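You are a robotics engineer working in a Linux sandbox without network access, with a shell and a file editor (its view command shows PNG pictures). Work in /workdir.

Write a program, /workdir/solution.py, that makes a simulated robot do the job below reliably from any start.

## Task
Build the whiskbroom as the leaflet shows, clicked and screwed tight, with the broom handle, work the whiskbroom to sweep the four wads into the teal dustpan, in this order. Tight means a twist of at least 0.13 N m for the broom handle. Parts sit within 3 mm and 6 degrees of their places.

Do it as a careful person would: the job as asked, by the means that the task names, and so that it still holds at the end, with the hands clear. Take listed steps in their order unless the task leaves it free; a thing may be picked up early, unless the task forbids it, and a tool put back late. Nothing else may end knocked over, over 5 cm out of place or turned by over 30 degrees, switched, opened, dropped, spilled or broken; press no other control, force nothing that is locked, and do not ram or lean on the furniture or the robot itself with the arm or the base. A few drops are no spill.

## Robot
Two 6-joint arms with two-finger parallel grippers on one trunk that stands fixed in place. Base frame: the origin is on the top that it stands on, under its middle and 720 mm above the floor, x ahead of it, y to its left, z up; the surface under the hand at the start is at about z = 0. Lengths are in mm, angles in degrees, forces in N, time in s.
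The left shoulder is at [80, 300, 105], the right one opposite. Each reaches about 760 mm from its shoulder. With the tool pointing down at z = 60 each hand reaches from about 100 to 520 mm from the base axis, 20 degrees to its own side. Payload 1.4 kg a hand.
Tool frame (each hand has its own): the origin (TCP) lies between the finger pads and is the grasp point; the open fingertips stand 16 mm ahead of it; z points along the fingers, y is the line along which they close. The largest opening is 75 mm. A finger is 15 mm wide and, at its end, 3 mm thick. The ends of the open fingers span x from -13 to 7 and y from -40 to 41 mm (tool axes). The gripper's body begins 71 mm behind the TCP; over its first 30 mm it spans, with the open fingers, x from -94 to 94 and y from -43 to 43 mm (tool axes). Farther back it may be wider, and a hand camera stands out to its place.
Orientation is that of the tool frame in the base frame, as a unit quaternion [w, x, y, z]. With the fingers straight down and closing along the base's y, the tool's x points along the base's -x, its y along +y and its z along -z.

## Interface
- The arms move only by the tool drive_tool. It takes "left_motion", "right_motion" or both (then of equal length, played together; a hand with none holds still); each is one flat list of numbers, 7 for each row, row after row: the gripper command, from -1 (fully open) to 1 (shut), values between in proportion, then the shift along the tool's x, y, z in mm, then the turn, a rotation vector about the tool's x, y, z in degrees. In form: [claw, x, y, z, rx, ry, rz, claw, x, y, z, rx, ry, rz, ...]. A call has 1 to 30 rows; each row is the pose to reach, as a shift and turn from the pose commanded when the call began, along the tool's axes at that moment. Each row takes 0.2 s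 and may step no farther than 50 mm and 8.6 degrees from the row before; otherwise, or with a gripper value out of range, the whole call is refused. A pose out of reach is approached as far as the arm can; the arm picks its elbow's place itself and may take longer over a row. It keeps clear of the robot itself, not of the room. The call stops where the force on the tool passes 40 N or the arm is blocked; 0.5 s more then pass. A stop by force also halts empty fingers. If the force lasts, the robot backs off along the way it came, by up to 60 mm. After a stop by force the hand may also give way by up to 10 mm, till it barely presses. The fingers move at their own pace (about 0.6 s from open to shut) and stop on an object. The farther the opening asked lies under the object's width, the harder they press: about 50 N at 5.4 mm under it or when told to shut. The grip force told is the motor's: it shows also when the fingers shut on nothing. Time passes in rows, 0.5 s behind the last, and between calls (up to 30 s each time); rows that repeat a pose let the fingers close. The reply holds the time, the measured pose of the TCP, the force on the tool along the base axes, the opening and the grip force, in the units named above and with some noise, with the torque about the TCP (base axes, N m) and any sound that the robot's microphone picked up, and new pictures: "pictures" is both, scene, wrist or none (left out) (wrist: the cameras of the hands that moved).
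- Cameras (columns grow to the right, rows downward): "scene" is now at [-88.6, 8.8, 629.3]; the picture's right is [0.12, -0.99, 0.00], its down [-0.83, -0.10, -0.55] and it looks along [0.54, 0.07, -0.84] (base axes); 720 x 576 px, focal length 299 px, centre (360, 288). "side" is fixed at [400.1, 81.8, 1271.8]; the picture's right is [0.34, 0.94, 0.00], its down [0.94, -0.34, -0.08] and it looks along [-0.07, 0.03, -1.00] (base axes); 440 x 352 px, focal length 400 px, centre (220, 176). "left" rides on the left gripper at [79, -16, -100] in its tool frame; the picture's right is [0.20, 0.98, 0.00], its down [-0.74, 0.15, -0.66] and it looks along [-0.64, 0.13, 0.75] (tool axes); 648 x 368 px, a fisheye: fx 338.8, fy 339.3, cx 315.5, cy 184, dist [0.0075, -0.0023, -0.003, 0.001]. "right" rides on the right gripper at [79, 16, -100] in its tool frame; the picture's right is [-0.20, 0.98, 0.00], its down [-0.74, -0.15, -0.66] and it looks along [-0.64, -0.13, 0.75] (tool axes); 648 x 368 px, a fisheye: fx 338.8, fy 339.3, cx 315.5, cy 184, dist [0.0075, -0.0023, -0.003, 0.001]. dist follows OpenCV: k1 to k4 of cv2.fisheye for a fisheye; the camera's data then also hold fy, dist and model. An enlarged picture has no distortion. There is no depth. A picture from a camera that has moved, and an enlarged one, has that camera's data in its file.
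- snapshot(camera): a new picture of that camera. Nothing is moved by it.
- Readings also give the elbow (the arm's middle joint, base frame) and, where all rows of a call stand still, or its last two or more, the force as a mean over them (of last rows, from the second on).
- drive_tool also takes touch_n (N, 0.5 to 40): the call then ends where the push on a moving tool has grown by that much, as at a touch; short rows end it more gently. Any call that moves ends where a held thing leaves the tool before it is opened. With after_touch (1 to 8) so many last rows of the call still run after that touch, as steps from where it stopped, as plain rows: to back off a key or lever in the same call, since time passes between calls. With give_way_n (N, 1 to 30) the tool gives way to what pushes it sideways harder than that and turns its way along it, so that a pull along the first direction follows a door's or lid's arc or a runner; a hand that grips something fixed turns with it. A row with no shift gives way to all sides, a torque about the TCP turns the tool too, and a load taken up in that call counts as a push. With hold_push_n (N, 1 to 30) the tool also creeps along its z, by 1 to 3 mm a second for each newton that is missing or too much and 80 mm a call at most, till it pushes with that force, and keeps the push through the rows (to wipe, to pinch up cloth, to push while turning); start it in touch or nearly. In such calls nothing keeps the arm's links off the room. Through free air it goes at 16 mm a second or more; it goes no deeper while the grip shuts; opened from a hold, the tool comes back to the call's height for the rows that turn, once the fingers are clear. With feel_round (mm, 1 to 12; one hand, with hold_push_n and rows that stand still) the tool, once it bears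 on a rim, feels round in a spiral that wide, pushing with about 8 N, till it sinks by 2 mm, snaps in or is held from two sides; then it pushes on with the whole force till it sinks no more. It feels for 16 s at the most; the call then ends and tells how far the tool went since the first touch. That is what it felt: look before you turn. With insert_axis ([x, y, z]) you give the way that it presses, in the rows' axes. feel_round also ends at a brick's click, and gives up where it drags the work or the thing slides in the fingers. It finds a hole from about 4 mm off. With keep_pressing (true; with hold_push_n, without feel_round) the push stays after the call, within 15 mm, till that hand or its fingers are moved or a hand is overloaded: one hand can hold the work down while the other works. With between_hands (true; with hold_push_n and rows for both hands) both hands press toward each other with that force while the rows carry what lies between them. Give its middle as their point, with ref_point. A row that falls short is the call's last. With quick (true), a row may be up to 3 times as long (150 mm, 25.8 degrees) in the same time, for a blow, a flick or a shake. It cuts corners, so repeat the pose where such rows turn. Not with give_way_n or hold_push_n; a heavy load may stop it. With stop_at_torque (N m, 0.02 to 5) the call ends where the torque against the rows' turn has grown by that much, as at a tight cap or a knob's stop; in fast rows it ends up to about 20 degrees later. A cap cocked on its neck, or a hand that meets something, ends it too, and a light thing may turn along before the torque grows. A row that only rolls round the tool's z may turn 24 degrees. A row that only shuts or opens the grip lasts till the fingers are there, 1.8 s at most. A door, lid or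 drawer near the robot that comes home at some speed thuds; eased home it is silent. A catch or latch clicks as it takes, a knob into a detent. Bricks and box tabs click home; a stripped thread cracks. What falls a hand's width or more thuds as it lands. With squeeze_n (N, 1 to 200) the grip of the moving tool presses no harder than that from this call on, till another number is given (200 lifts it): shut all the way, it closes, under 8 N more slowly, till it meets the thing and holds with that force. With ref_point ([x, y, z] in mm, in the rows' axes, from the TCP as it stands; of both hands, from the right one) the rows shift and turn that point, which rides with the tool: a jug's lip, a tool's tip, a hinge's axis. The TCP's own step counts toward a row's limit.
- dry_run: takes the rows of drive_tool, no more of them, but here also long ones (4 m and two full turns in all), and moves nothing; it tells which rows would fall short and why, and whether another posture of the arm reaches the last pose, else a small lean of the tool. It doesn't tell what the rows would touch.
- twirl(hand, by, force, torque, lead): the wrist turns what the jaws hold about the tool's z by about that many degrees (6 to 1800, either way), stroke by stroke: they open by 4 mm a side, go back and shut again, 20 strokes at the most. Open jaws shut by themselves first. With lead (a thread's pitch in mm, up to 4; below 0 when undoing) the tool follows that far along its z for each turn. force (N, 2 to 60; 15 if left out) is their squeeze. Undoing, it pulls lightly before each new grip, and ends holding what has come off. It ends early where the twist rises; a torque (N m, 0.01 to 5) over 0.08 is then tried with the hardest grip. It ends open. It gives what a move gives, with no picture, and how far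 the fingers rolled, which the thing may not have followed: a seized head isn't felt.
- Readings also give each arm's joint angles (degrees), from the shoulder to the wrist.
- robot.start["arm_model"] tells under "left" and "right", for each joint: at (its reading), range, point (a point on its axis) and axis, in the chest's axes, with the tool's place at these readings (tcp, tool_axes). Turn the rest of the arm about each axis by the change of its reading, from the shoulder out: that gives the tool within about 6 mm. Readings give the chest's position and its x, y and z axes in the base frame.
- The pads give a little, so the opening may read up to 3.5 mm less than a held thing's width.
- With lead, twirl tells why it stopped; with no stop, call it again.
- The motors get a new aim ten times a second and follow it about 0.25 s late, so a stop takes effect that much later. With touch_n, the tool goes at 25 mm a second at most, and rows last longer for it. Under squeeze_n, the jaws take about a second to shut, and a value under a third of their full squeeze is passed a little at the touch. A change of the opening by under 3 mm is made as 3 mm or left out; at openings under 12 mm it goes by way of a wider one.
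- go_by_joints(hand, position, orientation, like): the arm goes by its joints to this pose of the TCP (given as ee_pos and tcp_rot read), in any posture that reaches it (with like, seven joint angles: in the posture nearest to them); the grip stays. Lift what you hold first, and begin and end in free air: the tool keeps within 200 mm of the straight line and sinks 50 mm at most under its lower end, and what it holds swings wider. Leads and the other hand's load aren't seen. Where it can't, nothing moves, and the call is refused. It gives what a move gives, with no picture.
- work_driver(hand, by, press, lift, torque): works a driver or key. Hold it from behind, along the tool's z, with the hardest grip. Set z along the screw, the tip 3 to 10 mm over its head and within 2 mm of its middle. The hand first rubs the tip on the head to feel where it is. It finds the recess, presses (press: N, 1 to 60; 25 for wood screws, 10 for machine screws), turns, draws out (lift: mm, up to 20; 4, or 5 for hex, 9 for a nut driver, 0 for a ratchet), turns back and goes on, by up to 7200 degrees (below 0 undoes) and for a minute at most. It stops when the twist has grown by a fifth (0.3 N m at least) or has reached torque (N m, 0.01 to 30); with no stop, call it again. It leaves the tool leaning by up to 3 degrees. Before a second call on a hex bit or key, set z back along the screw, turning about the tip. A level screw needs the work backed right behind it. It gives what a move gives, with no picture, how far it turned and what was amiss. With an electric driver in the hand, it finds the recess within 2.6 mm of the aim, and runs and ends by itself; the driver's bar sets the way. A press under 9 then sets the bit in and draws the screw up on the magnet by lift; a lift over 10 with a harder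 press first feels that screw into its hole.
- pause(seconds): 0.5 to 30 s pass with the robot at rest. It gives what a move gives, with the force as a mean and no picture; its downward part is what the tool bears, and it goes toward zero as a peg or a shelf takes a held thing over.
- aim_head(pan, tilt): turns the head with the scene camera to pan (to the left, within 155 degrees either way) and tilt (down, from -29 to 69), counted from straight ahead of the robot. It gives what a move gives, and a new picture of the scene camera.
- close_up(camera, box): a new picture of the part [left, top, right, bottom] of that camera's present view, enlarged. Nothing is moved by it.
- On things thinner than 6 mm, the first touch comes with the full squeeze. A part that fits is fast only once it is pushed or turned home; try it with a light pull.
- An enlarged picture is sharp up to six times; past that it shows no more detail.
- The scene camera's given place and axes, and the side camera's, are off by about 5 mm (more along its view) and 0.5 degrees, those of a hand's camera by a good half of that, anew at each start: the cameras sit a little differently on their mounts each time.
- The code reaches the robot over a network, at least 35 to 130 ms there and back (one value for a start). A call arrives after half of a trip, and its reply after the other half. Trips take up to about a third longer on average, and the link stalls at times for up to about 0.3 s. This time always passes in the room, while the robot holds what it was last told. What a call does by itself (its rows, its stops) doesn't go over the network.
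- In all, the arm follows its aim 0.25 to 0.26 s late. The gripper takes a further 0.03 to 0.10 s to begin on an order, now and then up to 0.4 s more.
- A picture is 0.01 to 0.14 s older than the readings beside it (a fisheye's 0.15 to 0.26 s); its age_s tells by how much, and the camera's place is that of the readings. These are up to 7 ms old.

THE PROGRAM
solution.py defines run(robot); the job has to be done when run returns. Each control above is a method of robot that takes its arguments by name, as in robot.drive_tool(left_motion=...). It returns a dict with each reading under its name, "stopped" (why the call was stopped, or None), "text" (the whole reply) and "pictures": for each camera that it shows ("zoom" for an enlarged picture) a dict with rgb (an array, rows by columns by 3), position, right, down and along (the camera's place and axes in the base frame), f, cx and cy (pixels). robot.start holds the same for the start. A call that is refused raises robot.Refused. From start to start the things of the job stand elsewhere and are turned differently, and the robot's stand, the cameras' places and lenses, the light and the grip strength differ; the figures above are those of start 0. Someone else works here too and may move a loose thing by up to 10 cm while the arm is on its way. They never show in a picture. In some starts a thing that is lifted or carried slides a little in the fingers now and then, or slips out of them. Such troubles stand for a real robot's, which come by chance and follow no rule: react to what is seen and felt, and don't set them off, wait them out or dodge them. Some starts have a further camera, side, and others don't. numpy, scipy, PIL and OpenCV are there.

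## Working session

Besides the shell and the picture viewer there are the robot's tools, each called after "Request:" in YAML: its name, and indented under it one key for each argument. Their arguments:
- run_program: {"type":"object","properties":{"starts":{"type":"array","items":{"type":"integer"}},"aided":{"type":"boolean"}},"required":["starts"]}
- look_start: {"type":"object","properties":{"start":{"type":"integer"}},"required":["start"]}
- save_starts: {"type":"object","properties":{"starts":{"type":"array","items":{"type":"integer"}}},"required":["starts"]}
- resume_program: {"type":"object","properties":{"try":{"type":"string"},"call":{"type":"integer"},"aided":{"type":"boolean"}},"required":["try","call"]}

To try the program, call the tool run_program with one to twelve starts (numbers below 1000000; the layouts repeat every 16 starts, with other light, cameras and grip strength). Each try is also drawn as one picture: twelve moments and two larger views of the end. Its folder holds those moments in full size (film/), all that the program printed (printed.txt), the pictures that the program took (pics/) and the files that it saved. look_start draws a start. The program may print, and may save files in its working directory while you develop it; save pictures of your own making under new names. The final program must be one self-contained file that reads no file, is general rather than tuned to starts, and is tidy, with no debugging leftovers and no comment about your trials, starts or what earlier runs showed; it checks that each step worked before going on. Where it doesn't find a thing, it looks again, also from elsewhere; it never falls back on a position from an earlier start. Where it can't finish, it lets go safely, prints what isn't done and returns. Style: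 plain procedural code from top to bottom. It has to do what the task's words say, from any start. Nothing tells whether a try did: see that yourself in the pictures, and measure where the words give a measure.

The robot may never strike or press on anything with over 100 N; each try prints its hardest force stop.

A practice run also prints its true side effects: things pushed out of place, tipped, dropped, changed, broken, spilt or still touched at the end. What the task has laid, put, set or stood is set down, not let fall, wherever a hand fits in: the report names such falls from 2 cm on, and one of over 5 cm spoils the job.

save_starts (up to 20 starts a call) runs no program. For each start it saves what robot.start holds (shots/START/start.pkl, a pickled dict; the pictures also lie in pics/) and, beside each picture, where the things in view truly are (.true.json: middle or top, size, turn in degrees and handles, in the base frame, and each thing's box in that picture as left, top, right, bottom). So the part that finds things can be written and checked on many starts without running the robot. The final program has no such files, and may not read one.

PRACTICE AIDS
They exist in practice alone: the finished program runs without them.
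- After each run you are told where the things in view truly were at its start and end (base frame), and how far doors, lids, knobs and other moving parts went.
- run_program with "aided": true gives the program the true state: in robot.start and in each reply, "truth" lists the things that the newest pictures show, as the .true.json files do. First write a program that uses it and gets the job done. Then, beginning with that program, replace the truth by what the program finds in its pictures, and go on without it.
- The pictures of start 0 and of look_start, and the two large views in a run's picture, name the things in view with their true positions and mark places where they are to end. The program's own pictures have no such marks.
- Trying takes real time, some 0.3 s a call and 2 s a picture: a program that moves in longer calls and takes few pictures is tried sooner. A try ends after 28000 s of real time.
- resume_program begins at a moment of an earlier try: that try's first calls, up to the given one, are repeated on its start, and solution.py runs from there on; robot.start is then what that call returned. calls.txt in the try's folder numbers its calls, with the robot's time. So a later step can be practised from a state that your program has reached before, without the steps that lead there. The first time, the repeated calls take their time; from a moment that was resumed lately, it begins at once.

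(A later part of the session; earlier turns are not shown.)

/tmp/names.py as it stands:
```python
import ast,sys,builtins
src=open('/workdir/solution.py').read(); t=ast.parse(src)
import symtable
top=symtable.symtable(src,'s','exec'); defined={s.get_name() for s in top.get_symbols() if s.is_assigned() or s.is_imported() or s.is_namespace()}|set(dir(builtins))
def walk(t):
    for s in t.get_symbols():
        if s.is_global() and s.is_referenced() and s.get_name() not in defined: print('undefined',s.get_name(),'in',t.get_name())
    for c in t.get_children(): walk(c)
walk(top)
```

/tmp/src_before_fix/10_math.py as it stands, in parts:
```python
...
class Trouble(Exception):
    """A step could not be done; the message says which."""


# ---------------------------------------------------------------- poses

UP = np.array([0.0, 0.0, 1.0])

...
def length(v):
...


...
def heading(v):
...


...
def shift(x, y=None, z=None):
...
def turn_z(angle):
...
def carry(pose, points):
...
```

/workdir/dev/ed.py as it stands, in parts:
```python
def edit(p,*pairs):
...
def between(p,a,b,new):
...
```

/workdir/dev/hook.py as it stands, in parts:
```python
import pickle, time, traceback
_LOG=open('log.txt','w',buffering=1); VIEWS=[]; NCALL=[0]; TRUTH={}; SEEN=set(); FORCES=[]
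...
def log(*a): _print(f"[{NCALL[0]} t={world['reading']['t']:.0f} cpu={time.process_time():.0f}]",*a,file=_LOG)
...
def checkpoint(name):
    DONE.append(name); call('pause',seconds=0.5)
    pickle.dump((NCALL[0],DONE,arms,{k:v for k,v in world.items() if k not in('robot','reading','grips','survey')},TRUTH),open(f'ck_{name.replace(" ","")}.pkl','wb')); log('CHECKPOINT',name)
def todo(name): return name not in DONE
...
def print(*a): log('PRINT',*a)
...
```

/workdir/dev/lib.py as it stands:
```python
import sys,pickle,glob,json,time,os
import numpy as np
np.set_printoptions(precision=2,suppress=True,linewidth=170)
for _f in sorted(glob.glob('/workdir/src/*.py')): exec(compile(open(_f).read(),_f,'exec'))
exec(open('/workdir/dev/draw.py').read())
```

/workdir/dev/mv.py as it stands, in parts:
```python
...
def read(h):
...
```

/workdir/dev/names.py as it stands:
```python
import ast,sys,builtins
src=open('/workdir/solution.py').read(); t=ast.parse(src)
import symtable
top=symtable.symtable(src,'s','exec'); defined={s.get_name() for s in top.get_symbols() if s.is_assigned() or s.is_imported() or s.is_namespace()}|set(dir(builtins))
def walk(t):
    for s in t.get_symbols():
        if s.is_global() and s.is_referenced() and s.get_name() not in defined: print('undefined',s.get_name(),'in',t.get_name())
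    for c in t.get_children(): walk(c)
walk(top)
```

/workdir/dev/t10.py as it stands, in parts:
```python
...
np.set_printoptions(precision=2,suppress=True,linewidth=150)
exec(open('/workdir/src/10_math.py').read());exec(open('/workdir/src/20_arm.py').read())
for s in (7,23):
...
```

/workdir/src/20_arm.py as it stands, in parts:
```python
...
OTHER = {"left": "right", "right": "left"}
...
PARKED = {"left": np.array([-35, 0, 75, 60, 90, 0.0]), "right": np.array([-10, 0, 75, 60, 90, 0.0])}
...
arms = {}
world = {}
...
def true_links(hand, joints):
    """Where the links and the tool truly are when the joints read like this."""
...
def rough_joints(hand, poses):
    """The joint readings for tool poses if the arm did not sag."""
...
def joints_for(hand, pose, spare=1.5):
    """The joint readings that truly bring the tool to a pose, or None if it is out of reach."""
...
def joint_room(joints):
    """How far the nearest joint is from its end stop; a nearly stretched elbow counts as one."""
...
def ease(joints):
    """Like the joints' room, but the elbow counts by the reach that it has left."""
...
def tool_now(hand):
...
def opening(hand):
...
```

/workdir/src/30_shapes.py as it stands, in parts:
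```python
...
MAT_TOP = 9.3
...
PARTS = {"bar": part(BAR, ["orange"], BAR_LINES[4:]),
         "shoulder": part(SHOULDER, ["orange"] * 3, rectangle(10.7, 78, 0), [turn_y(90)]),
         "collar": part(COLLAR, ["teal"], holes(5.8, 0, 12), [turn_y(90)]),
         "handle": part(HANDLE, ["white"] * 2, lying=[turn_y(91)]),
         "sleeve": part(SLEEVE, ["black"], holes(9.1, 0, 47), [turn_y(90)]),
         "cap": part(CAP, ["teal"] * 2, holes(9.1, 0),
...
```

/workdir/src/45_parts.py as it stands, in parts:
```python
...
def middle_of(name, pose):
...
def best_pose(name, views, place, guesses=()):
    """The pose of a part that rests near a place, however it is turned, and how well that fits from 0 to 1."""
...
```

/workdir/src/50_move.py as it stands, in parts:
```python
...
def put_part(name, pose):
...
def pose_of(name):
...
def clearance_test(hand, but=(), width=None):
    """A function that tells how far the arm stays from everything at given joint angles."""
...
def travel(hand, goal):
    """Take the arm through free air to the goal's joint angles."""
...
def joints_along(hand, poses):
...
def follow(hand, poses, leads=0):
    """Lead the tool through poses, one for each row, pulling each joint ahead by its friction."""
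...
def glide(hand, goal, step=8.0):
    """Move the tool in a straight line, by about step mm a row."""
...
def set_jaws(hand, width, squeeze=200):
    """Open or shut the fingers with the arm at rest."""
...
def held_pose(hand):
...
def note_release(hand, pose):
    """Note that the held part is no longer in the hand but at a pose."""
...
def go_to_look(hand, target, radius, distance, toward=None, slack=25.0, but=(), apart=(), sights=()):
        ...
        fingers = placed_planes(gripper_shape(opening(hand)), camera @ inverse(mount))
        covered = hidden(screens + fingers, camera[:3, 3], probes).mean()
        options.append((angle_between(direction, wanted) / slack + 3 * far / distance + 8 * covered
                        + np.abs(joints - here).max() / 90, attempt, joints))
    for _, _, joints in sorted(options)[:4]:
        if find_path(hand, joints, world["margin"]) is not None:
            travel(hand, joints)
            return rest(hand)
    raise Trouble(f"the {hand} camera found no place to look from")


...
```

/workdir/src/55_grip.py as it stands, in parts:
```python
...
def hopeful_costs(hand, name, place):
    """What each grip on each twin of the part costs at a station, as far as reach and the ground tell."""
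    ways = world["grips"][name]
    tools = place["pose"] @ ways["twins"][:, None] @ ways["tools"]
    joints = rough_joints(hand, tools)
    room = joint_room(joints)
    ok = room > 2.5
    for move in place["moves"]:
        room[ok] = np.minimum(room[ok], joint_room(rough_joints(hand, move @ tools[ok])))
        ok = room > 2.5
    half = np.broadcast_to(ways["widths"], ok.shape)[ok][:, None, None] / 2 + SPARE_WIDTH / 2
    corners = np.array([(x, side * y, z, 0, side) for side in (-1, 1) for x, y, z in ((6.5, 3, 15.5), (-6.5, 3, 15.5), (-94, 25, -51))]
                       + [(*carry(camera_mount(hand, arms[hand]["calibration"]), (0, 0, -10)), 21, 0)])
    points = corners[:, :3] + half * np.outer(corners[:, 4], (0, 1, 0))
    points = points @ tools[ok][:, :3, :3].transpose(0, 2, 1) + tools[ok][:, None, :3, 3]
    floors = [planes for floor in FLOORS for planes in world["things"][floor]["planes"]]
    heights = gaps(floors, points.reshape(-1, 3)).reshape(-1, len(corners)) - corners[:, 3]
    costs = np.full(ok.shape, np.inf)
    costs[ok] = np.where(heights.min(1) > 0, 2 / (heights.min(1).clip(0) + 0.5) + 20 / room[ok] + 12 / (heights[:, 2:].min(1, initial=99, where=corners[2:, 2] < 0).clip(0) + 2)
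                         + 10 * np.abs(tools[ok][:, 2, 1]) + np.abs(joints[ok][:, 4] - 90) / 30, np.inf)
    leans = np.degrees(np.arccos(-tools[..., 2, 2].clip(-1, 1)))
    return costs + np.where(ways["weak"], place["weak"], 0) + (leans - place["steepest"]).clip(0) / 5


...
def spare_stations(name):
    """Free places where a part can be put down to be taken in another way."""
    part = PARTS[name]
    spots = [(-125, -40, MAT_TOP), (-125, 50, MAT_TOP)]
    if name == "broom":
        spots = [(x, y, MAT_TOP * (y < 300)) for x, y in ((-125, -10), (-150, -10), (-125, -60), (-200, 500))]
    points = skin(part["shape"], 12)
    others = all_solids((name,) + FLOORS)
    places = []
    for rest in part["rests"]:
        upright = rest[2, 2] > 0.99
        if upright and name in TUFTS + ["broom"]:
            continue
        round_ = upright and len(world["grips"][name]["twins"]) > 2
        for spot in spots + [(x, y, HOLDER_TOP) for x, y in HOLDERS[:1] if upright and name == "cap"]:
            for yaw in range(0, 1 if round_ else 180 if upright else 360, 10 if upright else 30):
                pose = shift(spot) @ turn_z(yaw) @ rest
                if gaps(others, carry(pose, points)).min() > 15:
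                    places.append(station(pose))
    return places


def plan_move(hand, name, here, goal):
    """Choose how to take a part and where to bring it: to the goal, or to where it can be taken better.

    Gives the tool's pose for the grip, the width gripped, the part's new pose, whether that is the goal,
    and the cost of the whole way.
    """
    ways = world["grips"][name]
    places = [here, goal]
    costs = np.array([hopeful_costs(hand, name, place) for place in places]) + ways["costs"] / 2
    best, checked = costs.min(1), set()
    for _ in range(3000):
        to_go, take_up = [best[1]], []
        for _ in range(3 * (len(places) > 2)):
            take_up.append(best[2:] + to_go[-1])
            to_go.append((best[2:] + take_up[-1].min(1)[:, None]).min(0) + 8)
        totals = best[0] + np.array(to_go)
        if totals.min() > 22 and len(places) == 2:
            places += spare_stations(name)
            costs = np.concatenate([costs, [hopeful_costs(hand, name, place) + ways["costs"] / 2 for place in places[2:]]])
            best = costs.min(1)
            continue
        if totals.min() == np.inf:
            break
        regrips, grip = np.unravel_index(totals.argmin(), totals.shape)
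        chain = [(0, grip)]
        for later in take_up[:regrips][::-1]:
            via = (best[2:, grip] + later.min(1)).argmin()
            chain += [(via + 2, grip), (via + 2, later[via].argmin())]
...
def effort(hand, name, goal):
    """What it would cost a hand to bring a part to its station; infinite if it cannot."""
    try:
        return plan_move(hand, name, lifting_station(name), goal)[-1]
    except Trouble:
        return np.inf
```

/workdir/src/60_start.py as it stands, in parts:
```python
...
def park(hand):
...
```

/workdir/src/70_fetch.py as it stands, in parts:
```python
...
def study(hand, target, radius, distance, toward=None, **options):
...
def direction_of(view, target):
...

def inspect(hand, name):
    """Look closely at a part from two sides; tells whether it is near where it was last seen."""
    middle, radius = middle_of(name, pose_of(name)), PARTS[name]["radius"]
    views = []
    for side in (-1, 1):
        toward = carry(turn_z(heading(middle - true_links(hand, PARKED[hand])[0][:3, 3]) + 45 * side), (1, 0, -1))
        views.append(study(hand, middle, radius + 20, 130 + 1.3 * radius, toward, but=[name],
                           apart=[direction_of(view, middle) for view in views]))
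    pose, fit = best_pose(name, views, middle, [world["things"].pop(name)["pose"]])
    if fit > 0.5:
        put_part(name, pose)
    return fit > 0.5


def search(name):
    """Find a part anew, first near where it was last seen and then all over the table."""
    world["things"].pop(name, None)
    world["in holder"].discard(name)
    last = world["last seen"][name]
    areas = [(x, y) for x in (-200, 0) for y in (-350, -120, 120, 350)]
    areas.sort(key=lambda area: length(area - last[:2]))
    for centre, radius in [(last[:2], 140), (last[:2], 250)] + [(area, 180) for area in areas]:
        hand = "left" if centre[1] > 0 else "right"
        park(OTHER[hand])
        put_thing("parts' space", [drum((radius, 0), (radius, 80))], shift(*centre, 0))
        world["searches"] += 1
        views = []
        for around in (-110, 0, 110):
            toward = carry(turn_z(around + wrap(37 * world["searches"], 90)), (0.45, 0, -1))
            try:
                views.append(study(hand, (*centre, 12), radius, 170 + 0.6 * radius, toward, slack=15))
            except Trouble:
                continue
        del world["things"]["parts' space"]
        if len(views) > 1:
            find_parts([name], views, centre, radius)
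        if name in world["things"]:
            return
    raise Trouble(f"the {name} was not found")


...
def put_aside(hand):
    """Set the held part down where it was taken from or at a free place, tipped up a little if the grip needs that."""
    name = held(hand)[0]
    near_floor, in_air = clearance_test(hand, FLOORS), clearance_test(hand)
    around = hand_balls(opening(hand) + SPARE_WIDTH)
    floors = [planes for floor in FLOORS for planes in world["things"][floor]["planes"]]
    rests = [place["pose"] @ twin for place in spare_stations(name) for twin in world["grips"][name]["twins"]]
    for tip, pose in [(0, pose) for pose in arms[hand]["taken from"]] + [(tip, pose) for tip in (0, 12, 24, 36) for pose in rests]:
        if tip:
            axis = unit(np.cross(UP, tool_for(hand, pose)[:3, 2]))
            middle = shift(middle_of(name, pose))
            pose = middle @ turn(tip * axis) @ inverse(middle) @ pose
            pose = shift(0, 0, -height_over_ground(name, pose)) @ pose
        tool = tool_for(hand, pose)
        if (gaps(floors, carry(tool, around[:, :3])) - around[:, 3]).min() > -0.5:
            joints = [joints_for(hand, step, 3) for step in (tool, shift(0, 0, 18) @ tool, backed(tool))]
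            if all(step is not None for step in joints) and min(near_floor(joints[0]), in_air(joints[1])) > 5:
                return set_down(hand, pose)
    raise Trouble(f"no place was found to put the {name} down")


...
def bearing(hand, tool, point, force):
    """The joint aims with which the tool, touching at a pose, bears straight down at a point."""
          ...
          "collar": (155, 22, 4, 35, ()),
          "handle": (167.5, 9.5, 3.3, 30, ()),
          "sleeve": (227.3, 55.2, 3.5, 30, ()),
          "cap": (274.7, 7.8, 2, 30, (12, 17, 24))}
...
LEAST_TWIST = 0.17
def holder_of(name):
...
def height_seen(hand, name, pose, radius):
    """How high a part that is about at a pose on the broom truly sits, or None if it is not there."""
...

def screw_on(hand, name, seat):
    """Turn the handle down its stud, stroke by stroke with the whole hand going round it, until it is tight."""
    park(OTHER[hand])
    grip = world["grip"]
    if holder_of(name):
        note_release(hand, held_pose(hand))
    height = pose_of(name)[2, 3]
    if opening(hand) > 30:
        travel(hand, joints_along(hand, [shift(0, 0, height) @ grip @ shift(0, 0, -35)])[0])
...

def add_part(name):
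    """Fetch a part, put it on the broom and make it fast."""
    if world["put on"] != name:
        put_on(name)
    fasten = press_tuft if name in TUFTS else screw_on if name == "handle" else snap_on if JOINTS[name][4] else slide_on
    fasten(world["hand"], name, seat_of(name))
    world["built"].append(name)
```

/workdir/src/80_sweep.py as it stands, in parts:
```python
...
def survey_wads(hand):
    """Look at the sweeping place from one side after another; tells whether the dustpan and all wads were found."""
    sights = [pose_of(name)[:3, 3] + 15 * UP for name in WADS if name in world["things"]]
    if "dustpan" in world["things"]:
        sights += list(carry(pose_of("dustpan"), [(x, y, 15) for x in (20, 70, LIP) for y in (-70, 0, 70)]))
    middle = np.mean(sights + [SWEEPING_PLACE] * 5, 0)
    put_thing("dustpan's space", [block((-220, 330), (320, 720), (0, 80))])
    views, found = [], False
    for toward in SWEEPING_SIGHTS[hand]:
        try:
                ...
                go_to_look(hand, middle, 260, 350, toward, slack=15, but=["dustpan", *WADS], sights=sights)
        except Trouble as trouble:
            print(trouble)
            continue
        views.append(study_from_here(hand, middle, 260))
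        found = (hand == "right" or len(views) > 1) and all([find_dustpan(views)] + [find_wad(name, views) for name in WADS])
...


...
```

```bash
cd /workdir; (time python dev/q3.py "range(0,16,2)") > /tmp/q3_a1.txt 2>&1 & cd /workdir; python dev/q3.py "range(1,16,2)" > /tmp/q3_a2.txt; wait; cat /tmp/q3_a1.txt /tmp/q3_a2.txt | sort -n | cut -c1-200
```

```text
0 1 1l h0 l42 lo 5|1r h90 l48 lo 4|2l h0 l33 lo 10|2r h90 l51 lo 5|3l ---|3r h90 l60 lo 6|4l h0 l39 lo 5|5l h0 l39 lo 5|6l h0 l36 lo 5
0 2 1l h0 l42 lo 5|1r h90 l48 lo 5|2l h0 l36 lo 12|2r h90 l51 lo 5|3l ---|3r h90 l60 lo 6|4l h0 l42 lo 6|5l h0 l39 lo 5|6l h0 l39 lo 5
real	0m18.624s
sys	0m3.103s
user	0m15.428s
1 1 1l h0 l42 lo 5|1r h90 l51 lo 5|2l h0 l36 lo 8|2r h90 l54 lo 5|3l ---|3r h90 l57 lo 6|4l h0 l39 lo 6|5l h0 l36 lo 5|6l h0 l36 lo 5
1 2 1l h0 l39 lo 5|1r h90 l48 lo 5|2l h0 l36 lo 7|2r h90 l48 lo 5|3l ---|3r h90 l57 lo 6|4l h0 l36 lo 5|5l h0 l36 lo 5|6l h0 l33 lo 5
2 1 1l h0 l36 lo 5|1r h90 l45 lo 4|2l h0 l30 lo 8|2r h90 l48 lo 5|3l ---|3r h90 l57 lo 6|4l h0 l33 lo 5|5l h0 l30 lo 5|6l h0 l30 lo 5
2 2 1l h0 l39 lo 5|1r h90 l45 lo 4|2l h0 l33 lo 10|2r h90 l48 lo 5|3l ---|3r h90 l57 lo 5|4l h0 l36 lo 6|5l h0 l36 lo 5|6l h0 l36 lo 5
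3 1 1l h0 l42 lo 4|1r h90 l54 lo 5|2l h0 l45 lo 6|2r h90 l57 lo 6|3l h0 l39 lo 13|3r h90 l60 lo 7|4l h0 l42 lo 5|5l h0 l39 lo 5|6l h0 l39 lo 5
3 2 1l h0 l39 lo 4|1r h90 l54 lo 5|2l h0 l42 lo 6|2r h90 l57 lo 5|3l h0 l39 lo 12|3r h90 l60 lo 6|4l h0 l39 lo 5|5l h0 l36 lo 5|6l h0 l36 lo 5
4 1 1l h0 l45 lo 5|1r h0 l51 lo 6|2l h-90 l48 lo 7|2r h90 l66 lo 7|3l ---|3r h90 l63 lo 8|4l h0 l42 lo 6|5l h0 l39 lo 6|6l h0 l39 lo 5
4 2 1l h0 l45 lo 5|1r h0 l51 lo 5|2l h-90 l48 lo 7|2r h90 l66 lo 7|3l ---|3r h90 l63 lo 8|4l h0 l42 lo 6|5l h0 l39 lo 6|6l h0 l36 lo 5
5 1 1l h0 l39 lo 4|1r h90 l51 lo 5|2l h0 l39 lo 6|2r h90 l54 lo 5|3l ---|3r h90 l60 lo 6|4l h0 l36 lo 5|5l h0 l36 lo 5|6l h0 l33 lo 5
5 2 1l h0 l42 lo 5|1r h90 l51 lo 5|2l h0 l39 lo 6|2r h90 l54 lo 5|3l ---|3r h90 l60 lo 6|4l h0 l39 lo 6|5l h0 l36 lo 5|6l h0 l36 lo 5
6 1 1l h0 l42 lo 5|1r h90 l45 lo 4|2l h0 l39 lo 7|2r h90 l48 lo 5|3l ---|3r h90 l57 lo 6|4l h0 l39 lo 6|5l h0 l39 lo 6|6l h0 l39 lo 5
6 2 1l h0 l42 lo 5|1r h90 l48 lo 5|2l h0 l39 lo 7|2r h90 l51 lo 5|3l ---|3r h90 l57 lo 6|4l h0 l39 lo 6|5l h0 l36 lo 5|6l h0 l36 lo 5
7 1 1l h0 l42 lo 4|1r h90 l51 lo 5|2l h0 l39 lo 6|2r h90 l54 lo 5|3l ---|3r h90 l60 lo 6|4l h0 l39 lo 5|5l h0 l36 lo 5|6l h0 l36 lo 5
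7 2 1l h0 l42 lo 5|1r h90 l51 lo 5|2l h0 l39 lo 7|2r h90 l54 lo 5|3l ---|3r h90 l60 lo 6|4l h0 l42 lo 6|5l h0 l39 lo 6|6l h0 l39 lo 5
8 1 1l h0 l42 lo 4|1r h90 l60 lo 6|2l h0 l45 lo 6|2r h90 l60 lo 6|3l h0 l51 lo 6|3r h90 l63 lo 7|4l h0 l42 lo 5|5l h0 l39 lo 5|6l h0 l39 lo 5
8 2 1l h0 l42 lo 4|1r h90 l60 lo 6|2l h0 l45 lo 6|2r h90 l60 lo 6|3l h0 l51 lo 6|3r h90 l63 lo 7|4l h0 l42 lo 6|5l h0 l42 lo 5|6l h0 l39 lo 5
9 1 1l h0 l42 lo 5|1r h90 l51 lo 5|2l h0 l39 lo 6|2r h90 l54 lo 5|3l ---|3r h90 l60 lo 6|4l h0 l39 lo 6|5l h0 l39 lo 5|6l h0 l36 lo 5
9 2 1l h0 l42 lo 5|1r h90 l51 lo 5|2l h0 l39 lo 7|2r h90 l54 lo 5|3l ---|3r h90 l60 lo 6|4l h0 l42 lo 6|5l h0 l39 lo 5|6l h0 l39 lo 5
10 1 1l h0 l39 lo 4|1r h90 l51 lo 5|2l h0 l33 lo 7|2r h90 l54 lo 5|3l ---|3r h90 l60 lo 6|4l h0 l36 lo 5|5l h0 l36 lo 5|6l h0 l33 lo 5
10 2 1l h0 l42 lo 5|1r h90 l48 lo 5|2l h0 l36 lo 9|2r h90 l54 lo 5|3l ---|3r h90 l60 lo 6|4l h0 l39 lo 6|5l h0 l39 lo 5|6l h0 l36 lo 5
11 1 1l h0 l45 lo 5|1r h90 l54 lo 5|2l h0 l51 lo 6|2r h90 l54 lo 6|3l h0 l54 lo 6|3r h90 l57 lo 6|4l h0 l45 lo 6|5l h0 l42 lo 5|6l h0 l42 lo 5
11 2 1l h0 l45 lo 5|1r h90 l48 lo 5|2l h0 l51 lo 7|2r h90 l51 lo 5|3l h0 l54 lo 6|3r h90 l57 lo 6|4l h0 l42 lo 6|5l h0 l42 lo 5|6l h0 l39 lo 5
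12 1 1l h0 l39 lo 5|1r h90 l45 lo 4|2l ---|2r h90 l48 lo 4|3l ---|3r h90 l57 lo 5|4l h0 l39 lo 5|5l h0 l36 lo 5|6l h0 l36 lo 5
12 2 1l h0 l36 lo 5|1r h90 l45 lo 4|2l h0 l30 lo 9|2r h90 l48 lo 4|3l ---|3r h90 l57 lo 5|4l h0 l33 lo 5|5l h0 l33 lo 5|6l h0 l30 lo 5
13 1 1l h0 l48 lo 5|1r h0 l51 lo 6|2l h0 l54 lo 7|2r h90 l60 lo 6|3l h0 l57 lo 7|3r h90 l60 lo 7|4l h0 l45 lo 6|5l h0 l42 lo 5|6l h0 l42 lo 5
13 2 1l h0 l48 lo 5|1r h90 l57 lo 6|2l h0 l54 lo 7|2r h90 l60 lo 6|3l h0 l57 lo 7|3r h90 l60 lo 6|4l h0 l45 lo 6|5l h0 l42 lo 5|6l h0 l42 lo 5
14 1 1l h0 l45 lo 5|1r h0 l51 lo 6|2l h0 l48 lo 7|2r h90 l60 lo 6|3l ---|3r h90 l60 lo 7|4l h0 l45 lo 6|5l h0 l42 lo 6|6l h0 l39 lo 5
14 2 1l h0 l45 lo 5|1r h0 l51 lo 6|2l h0 l48 lo 7|2r h90 l60 lo 6|3l ---|3r h90 l60 lo 7|4l h0 l42 lo 6|5l h0 l39 lo 6|6l h0 l36 lo 5
15 1 1l h0 l39 lo 5|1r h90 l51 lo 5|2l h0 l39 lo 6|2r h90 l54 lo 5|3l ---|3r h90 l60 lo 6|4l h0 l36 lo 6|5l h0 l36 lo 5|6l h0 l33 lo 5
15 2 1l h0 l39 lo 5|1r h90 l51 lo 5|2l h0 l39 lo 6|2r h90 l54 lo 5|3l ---|3r h90 l60 lo 6|4l h0 l39 lo 6|5l h0 l36 lo 5|6l h0 l36 lo 5
```

```bash
cd /workdir; cat > /tmp/f4.py <<'E'
exec(open('dev/ed.py').read())
edit('55_grip.py','''    room = joint_room(joints)
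''','''    room = ease(joints)
''','joint_room(rough_joints(hand, move @ tools[ok]))','ease(rough_joints(hand, move @ tools[ok]))')
between('70_fetch.py','def screw_on(','def add_part(','''def stroke_ends(hand, grip):
    """The angles round the stud between which the hand can carry its grip with room to spare."""
    clearance = clearance_test(hand, ("shoulder", "collar", "handle"), 41)

    def farthest(angles):
        for angle, beyond in zip(angles, angles[1:]):
            joints = joints_for(hand, turn_z(beyond) @ grip)
            if joints is None or ease(joints) < 7 or clearance(joints) < 8:
                return angle
        return angles[-1]

    return max(farthest(range(-45, 45, 5)), -25), min(farthest(range(-45, -135, -5)), -65)


def screw_on(hand, name, seat):
    """Turn the handle down its stud, stroke by stroke with the whole hand going round it, until it is tight."""
    park(OTHER[hand])
    grip = world["grip"]
    if holder_of(name):
        note_release(hand, held_pose(hand))
    height = pose_of(name)[2, 3]
    if opening(hand) > 30:
        set_jaws(hand, 39)
        travel(hand, joints_along(hand, [shift(0, 0, height) @ grip @ shift(0, 0, -35)])[0])
        glide(hand, shift(0, 0, height) @ grip, 5)
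        set_jaws(hand, 0, 40)
    begin_at, end_at = stroke_ends(hand, shift(0, 0, height) @ grip)
    angle, twists, tight, unseen = 0, world.setdefault("twists", []), 0, 0
    for _ in range(2400 // (begin_at - end_at)):
        angles = np.r_[np.linspace(angle, end_at, (angle - end_at) // 4 + 2), end_at]
        poses = [shift(0, 0, height + (a - angle) * 1.5 / 360) @ turn_z(a) @ grip for a in angles]
        follow(hand, poses, np.array([bearing(hand, pose, height * UP, 3.5) - joints_for(hand, pose, 0.8) for pose in poses]))
        twists.append(world["reading"][hand + "_moment"][2])
        set_jaws(hand, 39)
        seen = height_seen(hand, name, shift(0, 0, max(height - 0.4, seat[2, 3])), 28)
        height, unseen = (height, unseen + 1) if seen is None else (seen, 0)
        put_part(name, shift(0, 0, height))
        tight += twists[-1] > np.percentile(twists, 30) + LEAST_TWIST and height < seat[2, 3] + 2
        angle = begin_at if tight < 2 else (begin_at + end_at) // 2
        angles = np.r_[np.linspace(end_at, angle, (angle - end_at) // 7 + 2), angle]
        follow(hand, [shift(0, 0, height) @ turn_z(a) @ grip for a in angles])
        if tight == 2 or unseen == 2:
            break
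        set_jaws(hand, 0, 40)
    set_jaws(hand, 39)
    glide(hand, tool_now(hand) @ shift(0, 0, -35), 6)
    if tight < 2:
        if not inspect(hand, name) or length(pose_of(name)[:2, 3]) > 10:
            world["put on"] = None
        raise Trouble("the handle did not get tight")
    put_part(name, seat)


''')
E
python /tmp/f4.py;  python dev/q3.py "range(0,16,2)" > /tmp/q3_b1.txt 2>&1 & cd /workdir; sleep 1; python dev/q3.py "range(1,16,2)" > /tmp/q3_b2.txt; wait; diff <(cat /tmp/q3_a1.txt /tmp/q3_a2.txt | sort -n) <(cat /tmp/q3_b1.txt /tmp/q3_b2.txt | sort -n) | grep '^>' | cut -c1-200; python dev/s3.py 036_start141 036_start139 | grep take
```

```text
> 0 1 1l h0 l42 lo 5|1r h90 l51 lo 5|2l h0 l33 lo 10|2r h90 l57 lo 5|3l ---|3r h90 l63 lo 7|4l h0 l39 lo 5|5l h0 l39 lo 5|6l h0 l36 lo 5
> 0 2 1l h0 l42 lo 5|1r h90 l51 lo 5|2l h0 l36 lo 12|2r h90 l57 lo 5|3l ---|3r h90 l63 lo 7|4l h0 l42 lo 6|5l h0 l39 lo 5|6l h0 l39 lo 5
> 1 1 1l h0 l42 lo 5|1r h90 l51 lo 5|2l h0 l36 lo 8|2r h90 l57 lo 6|3l ---|3r h90 l60 lo 7|4l h0 l39 lo 6|5l h0 l36 lo 5|6l h0 l36 lo 5
> 1 2 1l h0 l39 lo 5|1r h90 l51 lo 5|2l h0 l36 lo 7|2r h90 l54 lo 5|3l ---|3r h90 l60 lo 6|4l h0 l36 lo 5|5l h0 l36 lo 5|6l h0 l33 lo 5
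> 2 1 1l h0 l36 lo 5|1r h90 l48 lo 4|2l h0 l30 lo 8|2r h90 l54 lo 5|3l ---|3r h90 l60 lo 6|4l h0 l33 lo 5|5l h0 l30 lo 5|6l h0 l30 lo 5
> 2 2 1l h0 l39 lo 5|1r h90 l48 lo 5|2l h0 l33 lo 10|2r h90 l54 lo 5|3l ---|3r h90 l60 lo 6|4l h0 l36 lo 6|5l h0 l36 lo 5|6l h0 l36 lo 5
> 3 1 1l h0 l42 lo 4|1r h90 l57 lo 6|2l h0 l45 lo 6|2r h90 l60 lo 6|3l ---|3r h90 l63 lo 8|4l h0 l42 lo 5|5l h0 l39 lo 5|6l h0 l39 lo 5
> 3 2 1l h0 l42 lo 5|1r h90 l57 lo 5|2l h0 l45 lo 6|2r h90 l60 lo 6|3l ---|3r h90 l63 lo 7|4l h0 l39 lo 6|5l h0 l36 lo 5|6l h0 l36 lo 5
> 4 1 1l h0 l48 lo 6|1r h0 l57 lo 6|2l h0 l54 lo 8|2r h90 l66 lo 7|3l ---|3r h90 l66 lo 9|4l h0 l45 lo 7|5l h0 l39 lo 6|6l h0 l39 lo 5
> 4 2 1l h0 l48 lo 6|1r h0 l57 lo 6|2l h0 l54 lo 8|2r h90 l66 lo 7|3l ---|3r h90 l63 lo 8|4l h0 l45 lo 7|5l h0 l42 lo 6|6l h0 l36 lo 5
> 5 1 1l h0 l39 lo 5|1r h90 l54 lo 5|2l h0 l39 lo 7|2r h90 l57 lo 5|3l ---|3r h90 l63 lo 7|4l h0 l36 lo 5|5l h0 l36 lo 5|6l h0 l33 lo 5
> 5 2 1l h0 l42 lo 5|1r h90 l54 lo 5|2l h0 l39 lo 6|2r h90 l57 lo 5|3l ---|3r h90 l63 lo 7|4l h0 l39 lo 6|5l h0 l36 lo 5|6l h0 l36 lo 5
> 6 1 1l h0 l42 lo 5|1r h90 l54 lo 5|2l h0 l39 lo 7|2r h90 l57 lo 5|3l ---|3r h90 l60 lo 6|4l h0 l39 lo 6|5l h0 l39 lo 6|6l h0 l39 lo 5
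> 6 2 1l h0 l42 lo 5|1r h90 l51 lo 5|2l h0 l39 lo 7|2r h90 l57 lo 5|3l ---|3r h90 l60 lo 6|4l h0 l39 lo 6|5l h0 l36 lo 5|6l h0 l36 lo 5
> 7 1 1l h0 l42 lo 5|1r h90 l54 lo 5|2l h0 l39 lo 6|2r h90 l57 lo 6|3l ---|3r h90 l63 lo 7|4l h0 l39 lo 5|5l h0 l36 lo 5|6l h0 l36 lo 5
> 7 2 1l h0 l42 lo 5|1r h90 l54 lo 5|2l h0 l39 lo 7|2r h90 l57 lo 5|3l ---|3r h90 l63 lo 7|4l h0 l42 lo 6|5l h0 l39 lo 6|6l h0 l39 lo 5
> 8 1 1l h0 l48 lo 5|1r h90 l63 lo 6|2l h0 l51 lo 6|2r h90 l66 lo 6|3l h0 l54 lo 7|3r h90 l66 lo 8|4l h0 l45 lo 6|5l h0 l42 lo 5|6l h0 l39 lo 5
> 8 2 1l h0 l48 lo 5|1r h90 l66 lo 6|2l h0 l51 lo 7|2r h90 l66 lo 6|3l h0 l54 lo 7|3r h90 l66 lo 8|4l h0 l45 lo 6|5l h0 l42 lo 5|6l h0 l42 lo 5
> 9 1 1l h0 l42 lo 5|1r h90 l54 lo 5|2l h0 l39 lo 6|2r h90 l57 lo 6|3l ---|3r h90 l63 lo 7|4l h0 l39 lo 6|5l h0 l39 lo 5|6l h0 l36 lo 5
> 9 2 1l h0 l42 lo 5|1r h90 l54 lo 5|2l h0 l39 lo 7|2r h90 l57 lo 5|3l ---|3r h90 l63 lo 7|4l h0 l42 lo 6|5l h0 l39 lo 5|6l h0 l39 lo 5
> 10 1 1l h0 l39 lo 4|1r h90 l57 lo 5|2l h0 l33 lo 7|2r h90 l60 lo 5|3l ---|3r h90 l63 lo 7|4l h0 l36 lo 5|5l h0 l36 lo 5|6l h0 l33 lo 5
> 10 2 1l h0 l42 lo 5|1r h90 l54 lo 5|2l h0 l36 lo 9|2r h90 l57 lo 6|3l ---|3r h90 l63 lo 7|4l h0 l39 lo 6|5l h0 l39 lo 5|6l h0 l36 lo 5
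> 11 1 1l h0 l51 lo 5|1r h90 l54 lo 6|2l h0 l54 lo 7|2r h90 l57 lo 6|3l h0 l57 lo 7|3r h90 l60 lo 7|4l h0 l48 lo 6|5l h0 l45 lo 6|6l h0 l42 lo 5
> 11 2 1l h0 l51 lo 5|1r h90 l54 lo 6|2l h0 l54 lo 7|2r h90 l57 lo 6|3l h0 l57 lo 7|3r h90 l60 lo 6|4l h0 l48 lo 6|5l h0 l45 lo 6|6l h0 l42 lo 5
> 12 1 1l h0 l39 lo 5|1r h90 l48 lo 4|2l ---|2r h90 l54 lo 5|3l ---|3r h90 l60 lo 6|4l h0 l39 lo 5|5l h0 l36 lo 5|6l h0 l36 lo 5
> 12 2 1l h0 l36 lo 5|1r h90 l45 lo 4|2l h0 l30 lo 9|2r h90 l54 lo 5|3l ---|3r h90 l60 lo 6|4l h0 l33 lo 5|5l h0 l33 lo 5|6l h0 l30 lo 5
> 13 1 1l h0 l54 lo 6|1r h0 l60 lo 6|2l h0 l60 lo 7|2r h90 l63 lo 6|3l h0 l63 lo 7|3r h90 l60 lo 7|4l h0 l51 lo 6|5l h0 l48 lo 6|6l h0 l45 lo 5
> 13 2 1l h0 l54 lo 6|1r h90 l60 lo 6|2l h0 l57 lo 7|2r h90 l63 lo 6|3l h0 l63 lo 8|3r h90 l60 lo 7|4l h0 l51 lo 6|5l h0 l48 lo 6|6l h0 l45 lo 5
> 14 1 1l h0 l48 lo 6|1r h0 l57 lo 6|2l h0 l54 lo 8|2r h90 l63 lo 6|3l ---|3r h90 l63 lo 7|4l h0 l45 lo 6|5l h0 l42 lo 6|6l h0 l39 lo 5
> 14 2 1l h0 l48 lo 6|1r h90 l60 lo 6|2l h0 l54 lo 8|2r h90 l63 lo 6|3l ---|3r h90 l63 lo 7|4l h0 l45 lo 6|5l h0 l42 lo 6|6l h0 l39 lo 5
> 15 1 1l h0 l39 lo 5|1r h90 l54 lo 5|2l h0 l39 lo 7|2r h90 l57 lo 6|3l ---|3r h90 l63 lo 7|4l h0 l36 lo 6|5l h0 l36 lo 5|6l h0 l33 lo 5
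> 15 2 1l h0 l42 lo 5|1r h90 l54 lo 5|2l h0 l39 lo 7|2r h90 l57 lo 6|3l ---|3r h90 l63 lo 7|4l h0 l39 lo 6|5l h0 l36 lo 5|6l h0 l36 lo 5
036_start141 left take h-60 l57 lo seat h0 l57 lo True 5.3
036_start141 right take h20 l51 lo seat h80 l51 lo True 5.3
036_start139 left take h-50 l57 lo seat h10 l57 lo True 5.3
036_start139 right take h20 l51 lo seat h80 l51 lo True 5.4
```

```bash
cd /workdir; grep -h "best_pose" runs/036*/log.txt runs/033*/log.txt | awk '{n=substr($1,2)+0; if (n>54) print}' | sed -E 's/.*best_pose ([a-z]+).*float64\(([0-9.]+)\)\)/\1 \2/' | sort | awk '{a[$1]=a[$1]" "$2} END {for (k in a) print k, a[k]}'; cat dev/r7.py
```

```text
tuft  0.58 0.6 0.6 0.61 0.64 0.66 0.7
dustpan  0.14 0.23 0.42 0.44 0.55 0.58 0.6 0.62 0.62 0.62 0.65 0.66 0.66 0.67 0.67 0.68 0.69 0.7 0.72
cap  0.49 0.53 0.57 0.6 0.64 0.71 0.78 0.8 0.82
broom  0.22 0.29 0.37 0.42 0.44 0.45 0.48 0.57 0.57 0.74 0.77
shoulder  0.54 0.67 0.67 0.7 0.71 0.72 0.74 0.75 0.77 0.83 0.84 0.84
sleeve  0.21 0.42 0.42 0.42 0.53 0.55 0.57 0.58 0.59 0.67 0.75 0.75 0.76 0.76
collar  0.73 0.74 0.82 0.89 0.91 0.92 0.93
# best_pose regression on v/insp.pkl: r7 name [noguess]
exec(open('dev/lib.py').read())
exec(open('dev/r5.py').read().split("if __name__")[0].split('\n',2)[2])
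def prep(o):
    views=[]
    for v in o['views']:
        v=dict(v); v['rgb']=cv2.imdecode(v['jpg'],1); views.append(revive(v)); arms[v['hand']]={'grey':o['grey']}
    world['things']={}; world['last seen']={}; put_thing('mat',[MAT]); put_thing('posts',POSTS); put_thing('holders',HOLDER_BLOCKS)
    for n,p in v['things'].items():
        if n in PARTS and n!=o['name']: put_part(n,p)
    return views,v['things'][o['name']]
if __name__=='__main__':
  ims=[]
  for o in pickle.load(open('v/insp.pkl','rb')):
    if o['name'] in sys.argv:
        views,guess=prep(o); t=time.time(); name=o['name']
        pose,fit=best_pose(name,views,middle_of(name,guess),[] if 'noguess' in sys.argv else [guess])
        print(o['run'],o['n'],name,'was',o['fit'],'now %.2f'%fit,pose[:3,3].round(1),'tilt %.0f yaw %.0f'%(angle_between(pose[:3,2],UP),heading(pose[:3,0])),'%.1fs'%(time.time()-t),flush=True)
        for v in views: ims.append(zoom_on(v,middle_of(name,pose),PARTS[name]['radius']*1.3,200,[(name,pose)])[1])
  sheet(ims,8,'a')
```

```bash
cd /workdir; cat > /tmp/f5.py <<'E'
exec(open('dev/ed.py').read())
edit('10_math.py','''    """A step could not be done; the message says which."""
''','''    """A step could not be done; the message says which."""


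class NoView(Trouble):
    """A camera could not be brought to where it sees a place."""
''')
edit('50_move.py','raise Trouble(f"the {hand} camera found no place to look from")','raise NoView(f"the {hand} camera found no place to look from")')
between('70_fetch.py','def inspect(','def search(','''def inspect(hand, name):
    """Look closely at a part from two sides, or more if it fits badly; tells whether it is near where it was last seen."""
    radius, views, fit = PARTS[name]["radius"], [], 0
    for side in (-45, 45, 0, 100, -100):
        middle = middle_of(name, pose_of(name))
        toward = carry(turn_z(heading(middle - true_links(hand, PARKED[hand])[0][:3, 3]) + side), (1, 0, -1))
        try:
            views.append(study(hand, middle, radius + 20, 130 + 1.3 * radius, toward, but=[name],
                               apart=[direction_of(view, middle) for view in views]))
        except NoView:
            continue
        if len(views) > 1:
            pose, fit = best_pose(name, views, middle, [world["things"].pop(name)["pose"]])
            if fit < 0.45:
                return False
            put_part(name, pose)
            if len(views) == 4 or fit > 0.66 and length(middle_of(name, pose) - middle) < 15:
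                break
    if fit < 0.5:
        del world["things"][name]
    return fit >= 0.5


''')
edit('70_fetch.py','''            except Trouble:
                continue
        del world["things"]["parts' space"]''','''            except NoView:
                continue
        del world["things"]["parts' space"]''',
'''    if holder_of(name):
        note_release(hand, held_pose(hand))
    height = pose_of(name)[2, 3]
    if opening(hand) > 30:
        set_jaws(hand, 39)
''','''    if holder_of(name):
        height = held_pose(hand)[2, 3]
        note_release(hand, held_pose(hand))
    else:
        height = pose_of(name)[2, 3]
        set_jaws(hand, 39)
''','"handle": (167.5, 9.5, 3.3, 30, ()),','"handle": (167.5, 9.5, 3.3, 45, ()),','"sleeve": (227.3, 55.2, 3.5, 30, ()),','"sleeve": (227.3, 55.2, 3.5, 45, ()),',
'''    for tip, pose in [(0, pose) for pose in arms[hand]["taken from"]] + [(tip, pose) for tip in (0, 12, 24, 36) for pose in rests]:''',
'''    for tip, pose in [(0, pose) for pose in rests + arms[hand]["taken from"]] + [(tip, pose) for tip in (12, 24, 36) for pose in rests]:''',
'"""Set the held part down where it was taken from or at a free place, tipped up a little if the grip needs that."""','"""Set the held part down at a free place or where it was taken from, tipped up a little if the grip needs that."""')
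edit('80_sweep.py','''        except Trouble as trouble:
            print(trouble)
            continue
        views''','''        except NoView:
            continue
        views''')
edit('55_grip.py','''    spots = [(-125, -40, MAT_TOP), (-125, 50, MAT_TOP)]
''','''    spots = [] if name == "dustpan" else [(-125, -40, MAT_TOP), (-125, 50, MAT_TOP)]
''','''    best, checked = costs.min(1), set()
''','''    best, checked, spares = costs.min(1), set(), None
''','''        if totals.min() > 22 and len(places) == 2:
            places += spare_stations(name)
            costs = np.concatenate([costs, [hopeful_costs(hand, name, place) + ways["costs"] / 2 for place in places[2:]]])
''','''        if totals.min() > 22 and spares is None:
            spares = spare_stations(name)
            places += spares
            costs = np.array([*costs, *(hopeful_costs(hand, name, place) + ways["costs"] / 2 for place in spares)])
''')
E
python /tmp/f5.py; ./mk e10; python dev/names.py; grep -n "space\"\]\|space\"," src/*.py | cut -c1-150
```

```text
src/40_see.py:4:UNSEEN = ("parts' space", "leaflet's space", "dustpan's space", "cloth's space", "edge's space", "work space")
src/45_parts.py:288:        world["things"].pop("leaflet's space", None)
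src/60_start.py:29:    put_thing("parts' space", [block((-260, 130), (-410, -110), (0, 130))])
src/60_start.py:30:    put_thing("dustpan's space", [block((-220, 330), (320, 720), (0, 80))])
src/60_start.py:55:    put_thing("edge's space", [block((-300, 900), (770, 900), (0, 20))], base)
src/60_start.py:56:    put_thing("cloth's space", [solid([(jig + x, y, z) for x, z in ((95, 0), (95, 70), (200, 115), (290, 115), (290, 0))
src/60_start.py:58:    put_thing("leaflet's space", [solid([(x, y, z) for x, z in ((450, 0), (620, 275), (700, 0), (700, 275))
src/60_start.py:100:    world["things"].pop("parts' space", None)
src/70_fetch.py:54:        put_thing("parts' space", [drum((radius, 0), (radius, 80))], shift(*centre, 0))
src/70_fetch.py:63:        del world["things"]["parts' space"]
src/70_fetch.py:226:    put_thing("work space", [block((-250, 60), (-140, 140), (0, 330)) if staying else drum((60, 0), (60, 330)),
src/70_fetch.py:233:        del world["things"]["work space"]
src/80_sweep.py:47:    put_thing("dustpan's space", [block((-220, 330), (320, 720), (0, 80))])
src/80_sweep.py:59:    del world["things"]["dustpan's space"]
```

```bash
cd /workdir; python - <<'E'
s=open('dev/hook.py').read()
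s=s.replace("open(f'ck_{name.replace(\" \",\"\")}.pkl','wb')); log('CHECKPOINT',name)","open(f'ck_{name.replace(\" \",\"\")}.pkl','wb')); log('CHECKPOINT',name,resource.getrusage(0).ru_maxrss//1024,'MB',time.strftime('%H:%M'))").replace("import pickle, time, traceback","import pickle, time, traceback, resource")
open('dev/hook.py','w').write(s)
E
./mk e10; python dev/names.py; python -c "
import runpy; runpy.run_path('solution.py'); print('ok')"; rm -f log.txt; free -m
```

```text
ok
               total        used        free      shared  buff/cache   available
Mem:            3984         410        3244          13         562        3574
Swap:              0           0           0
```

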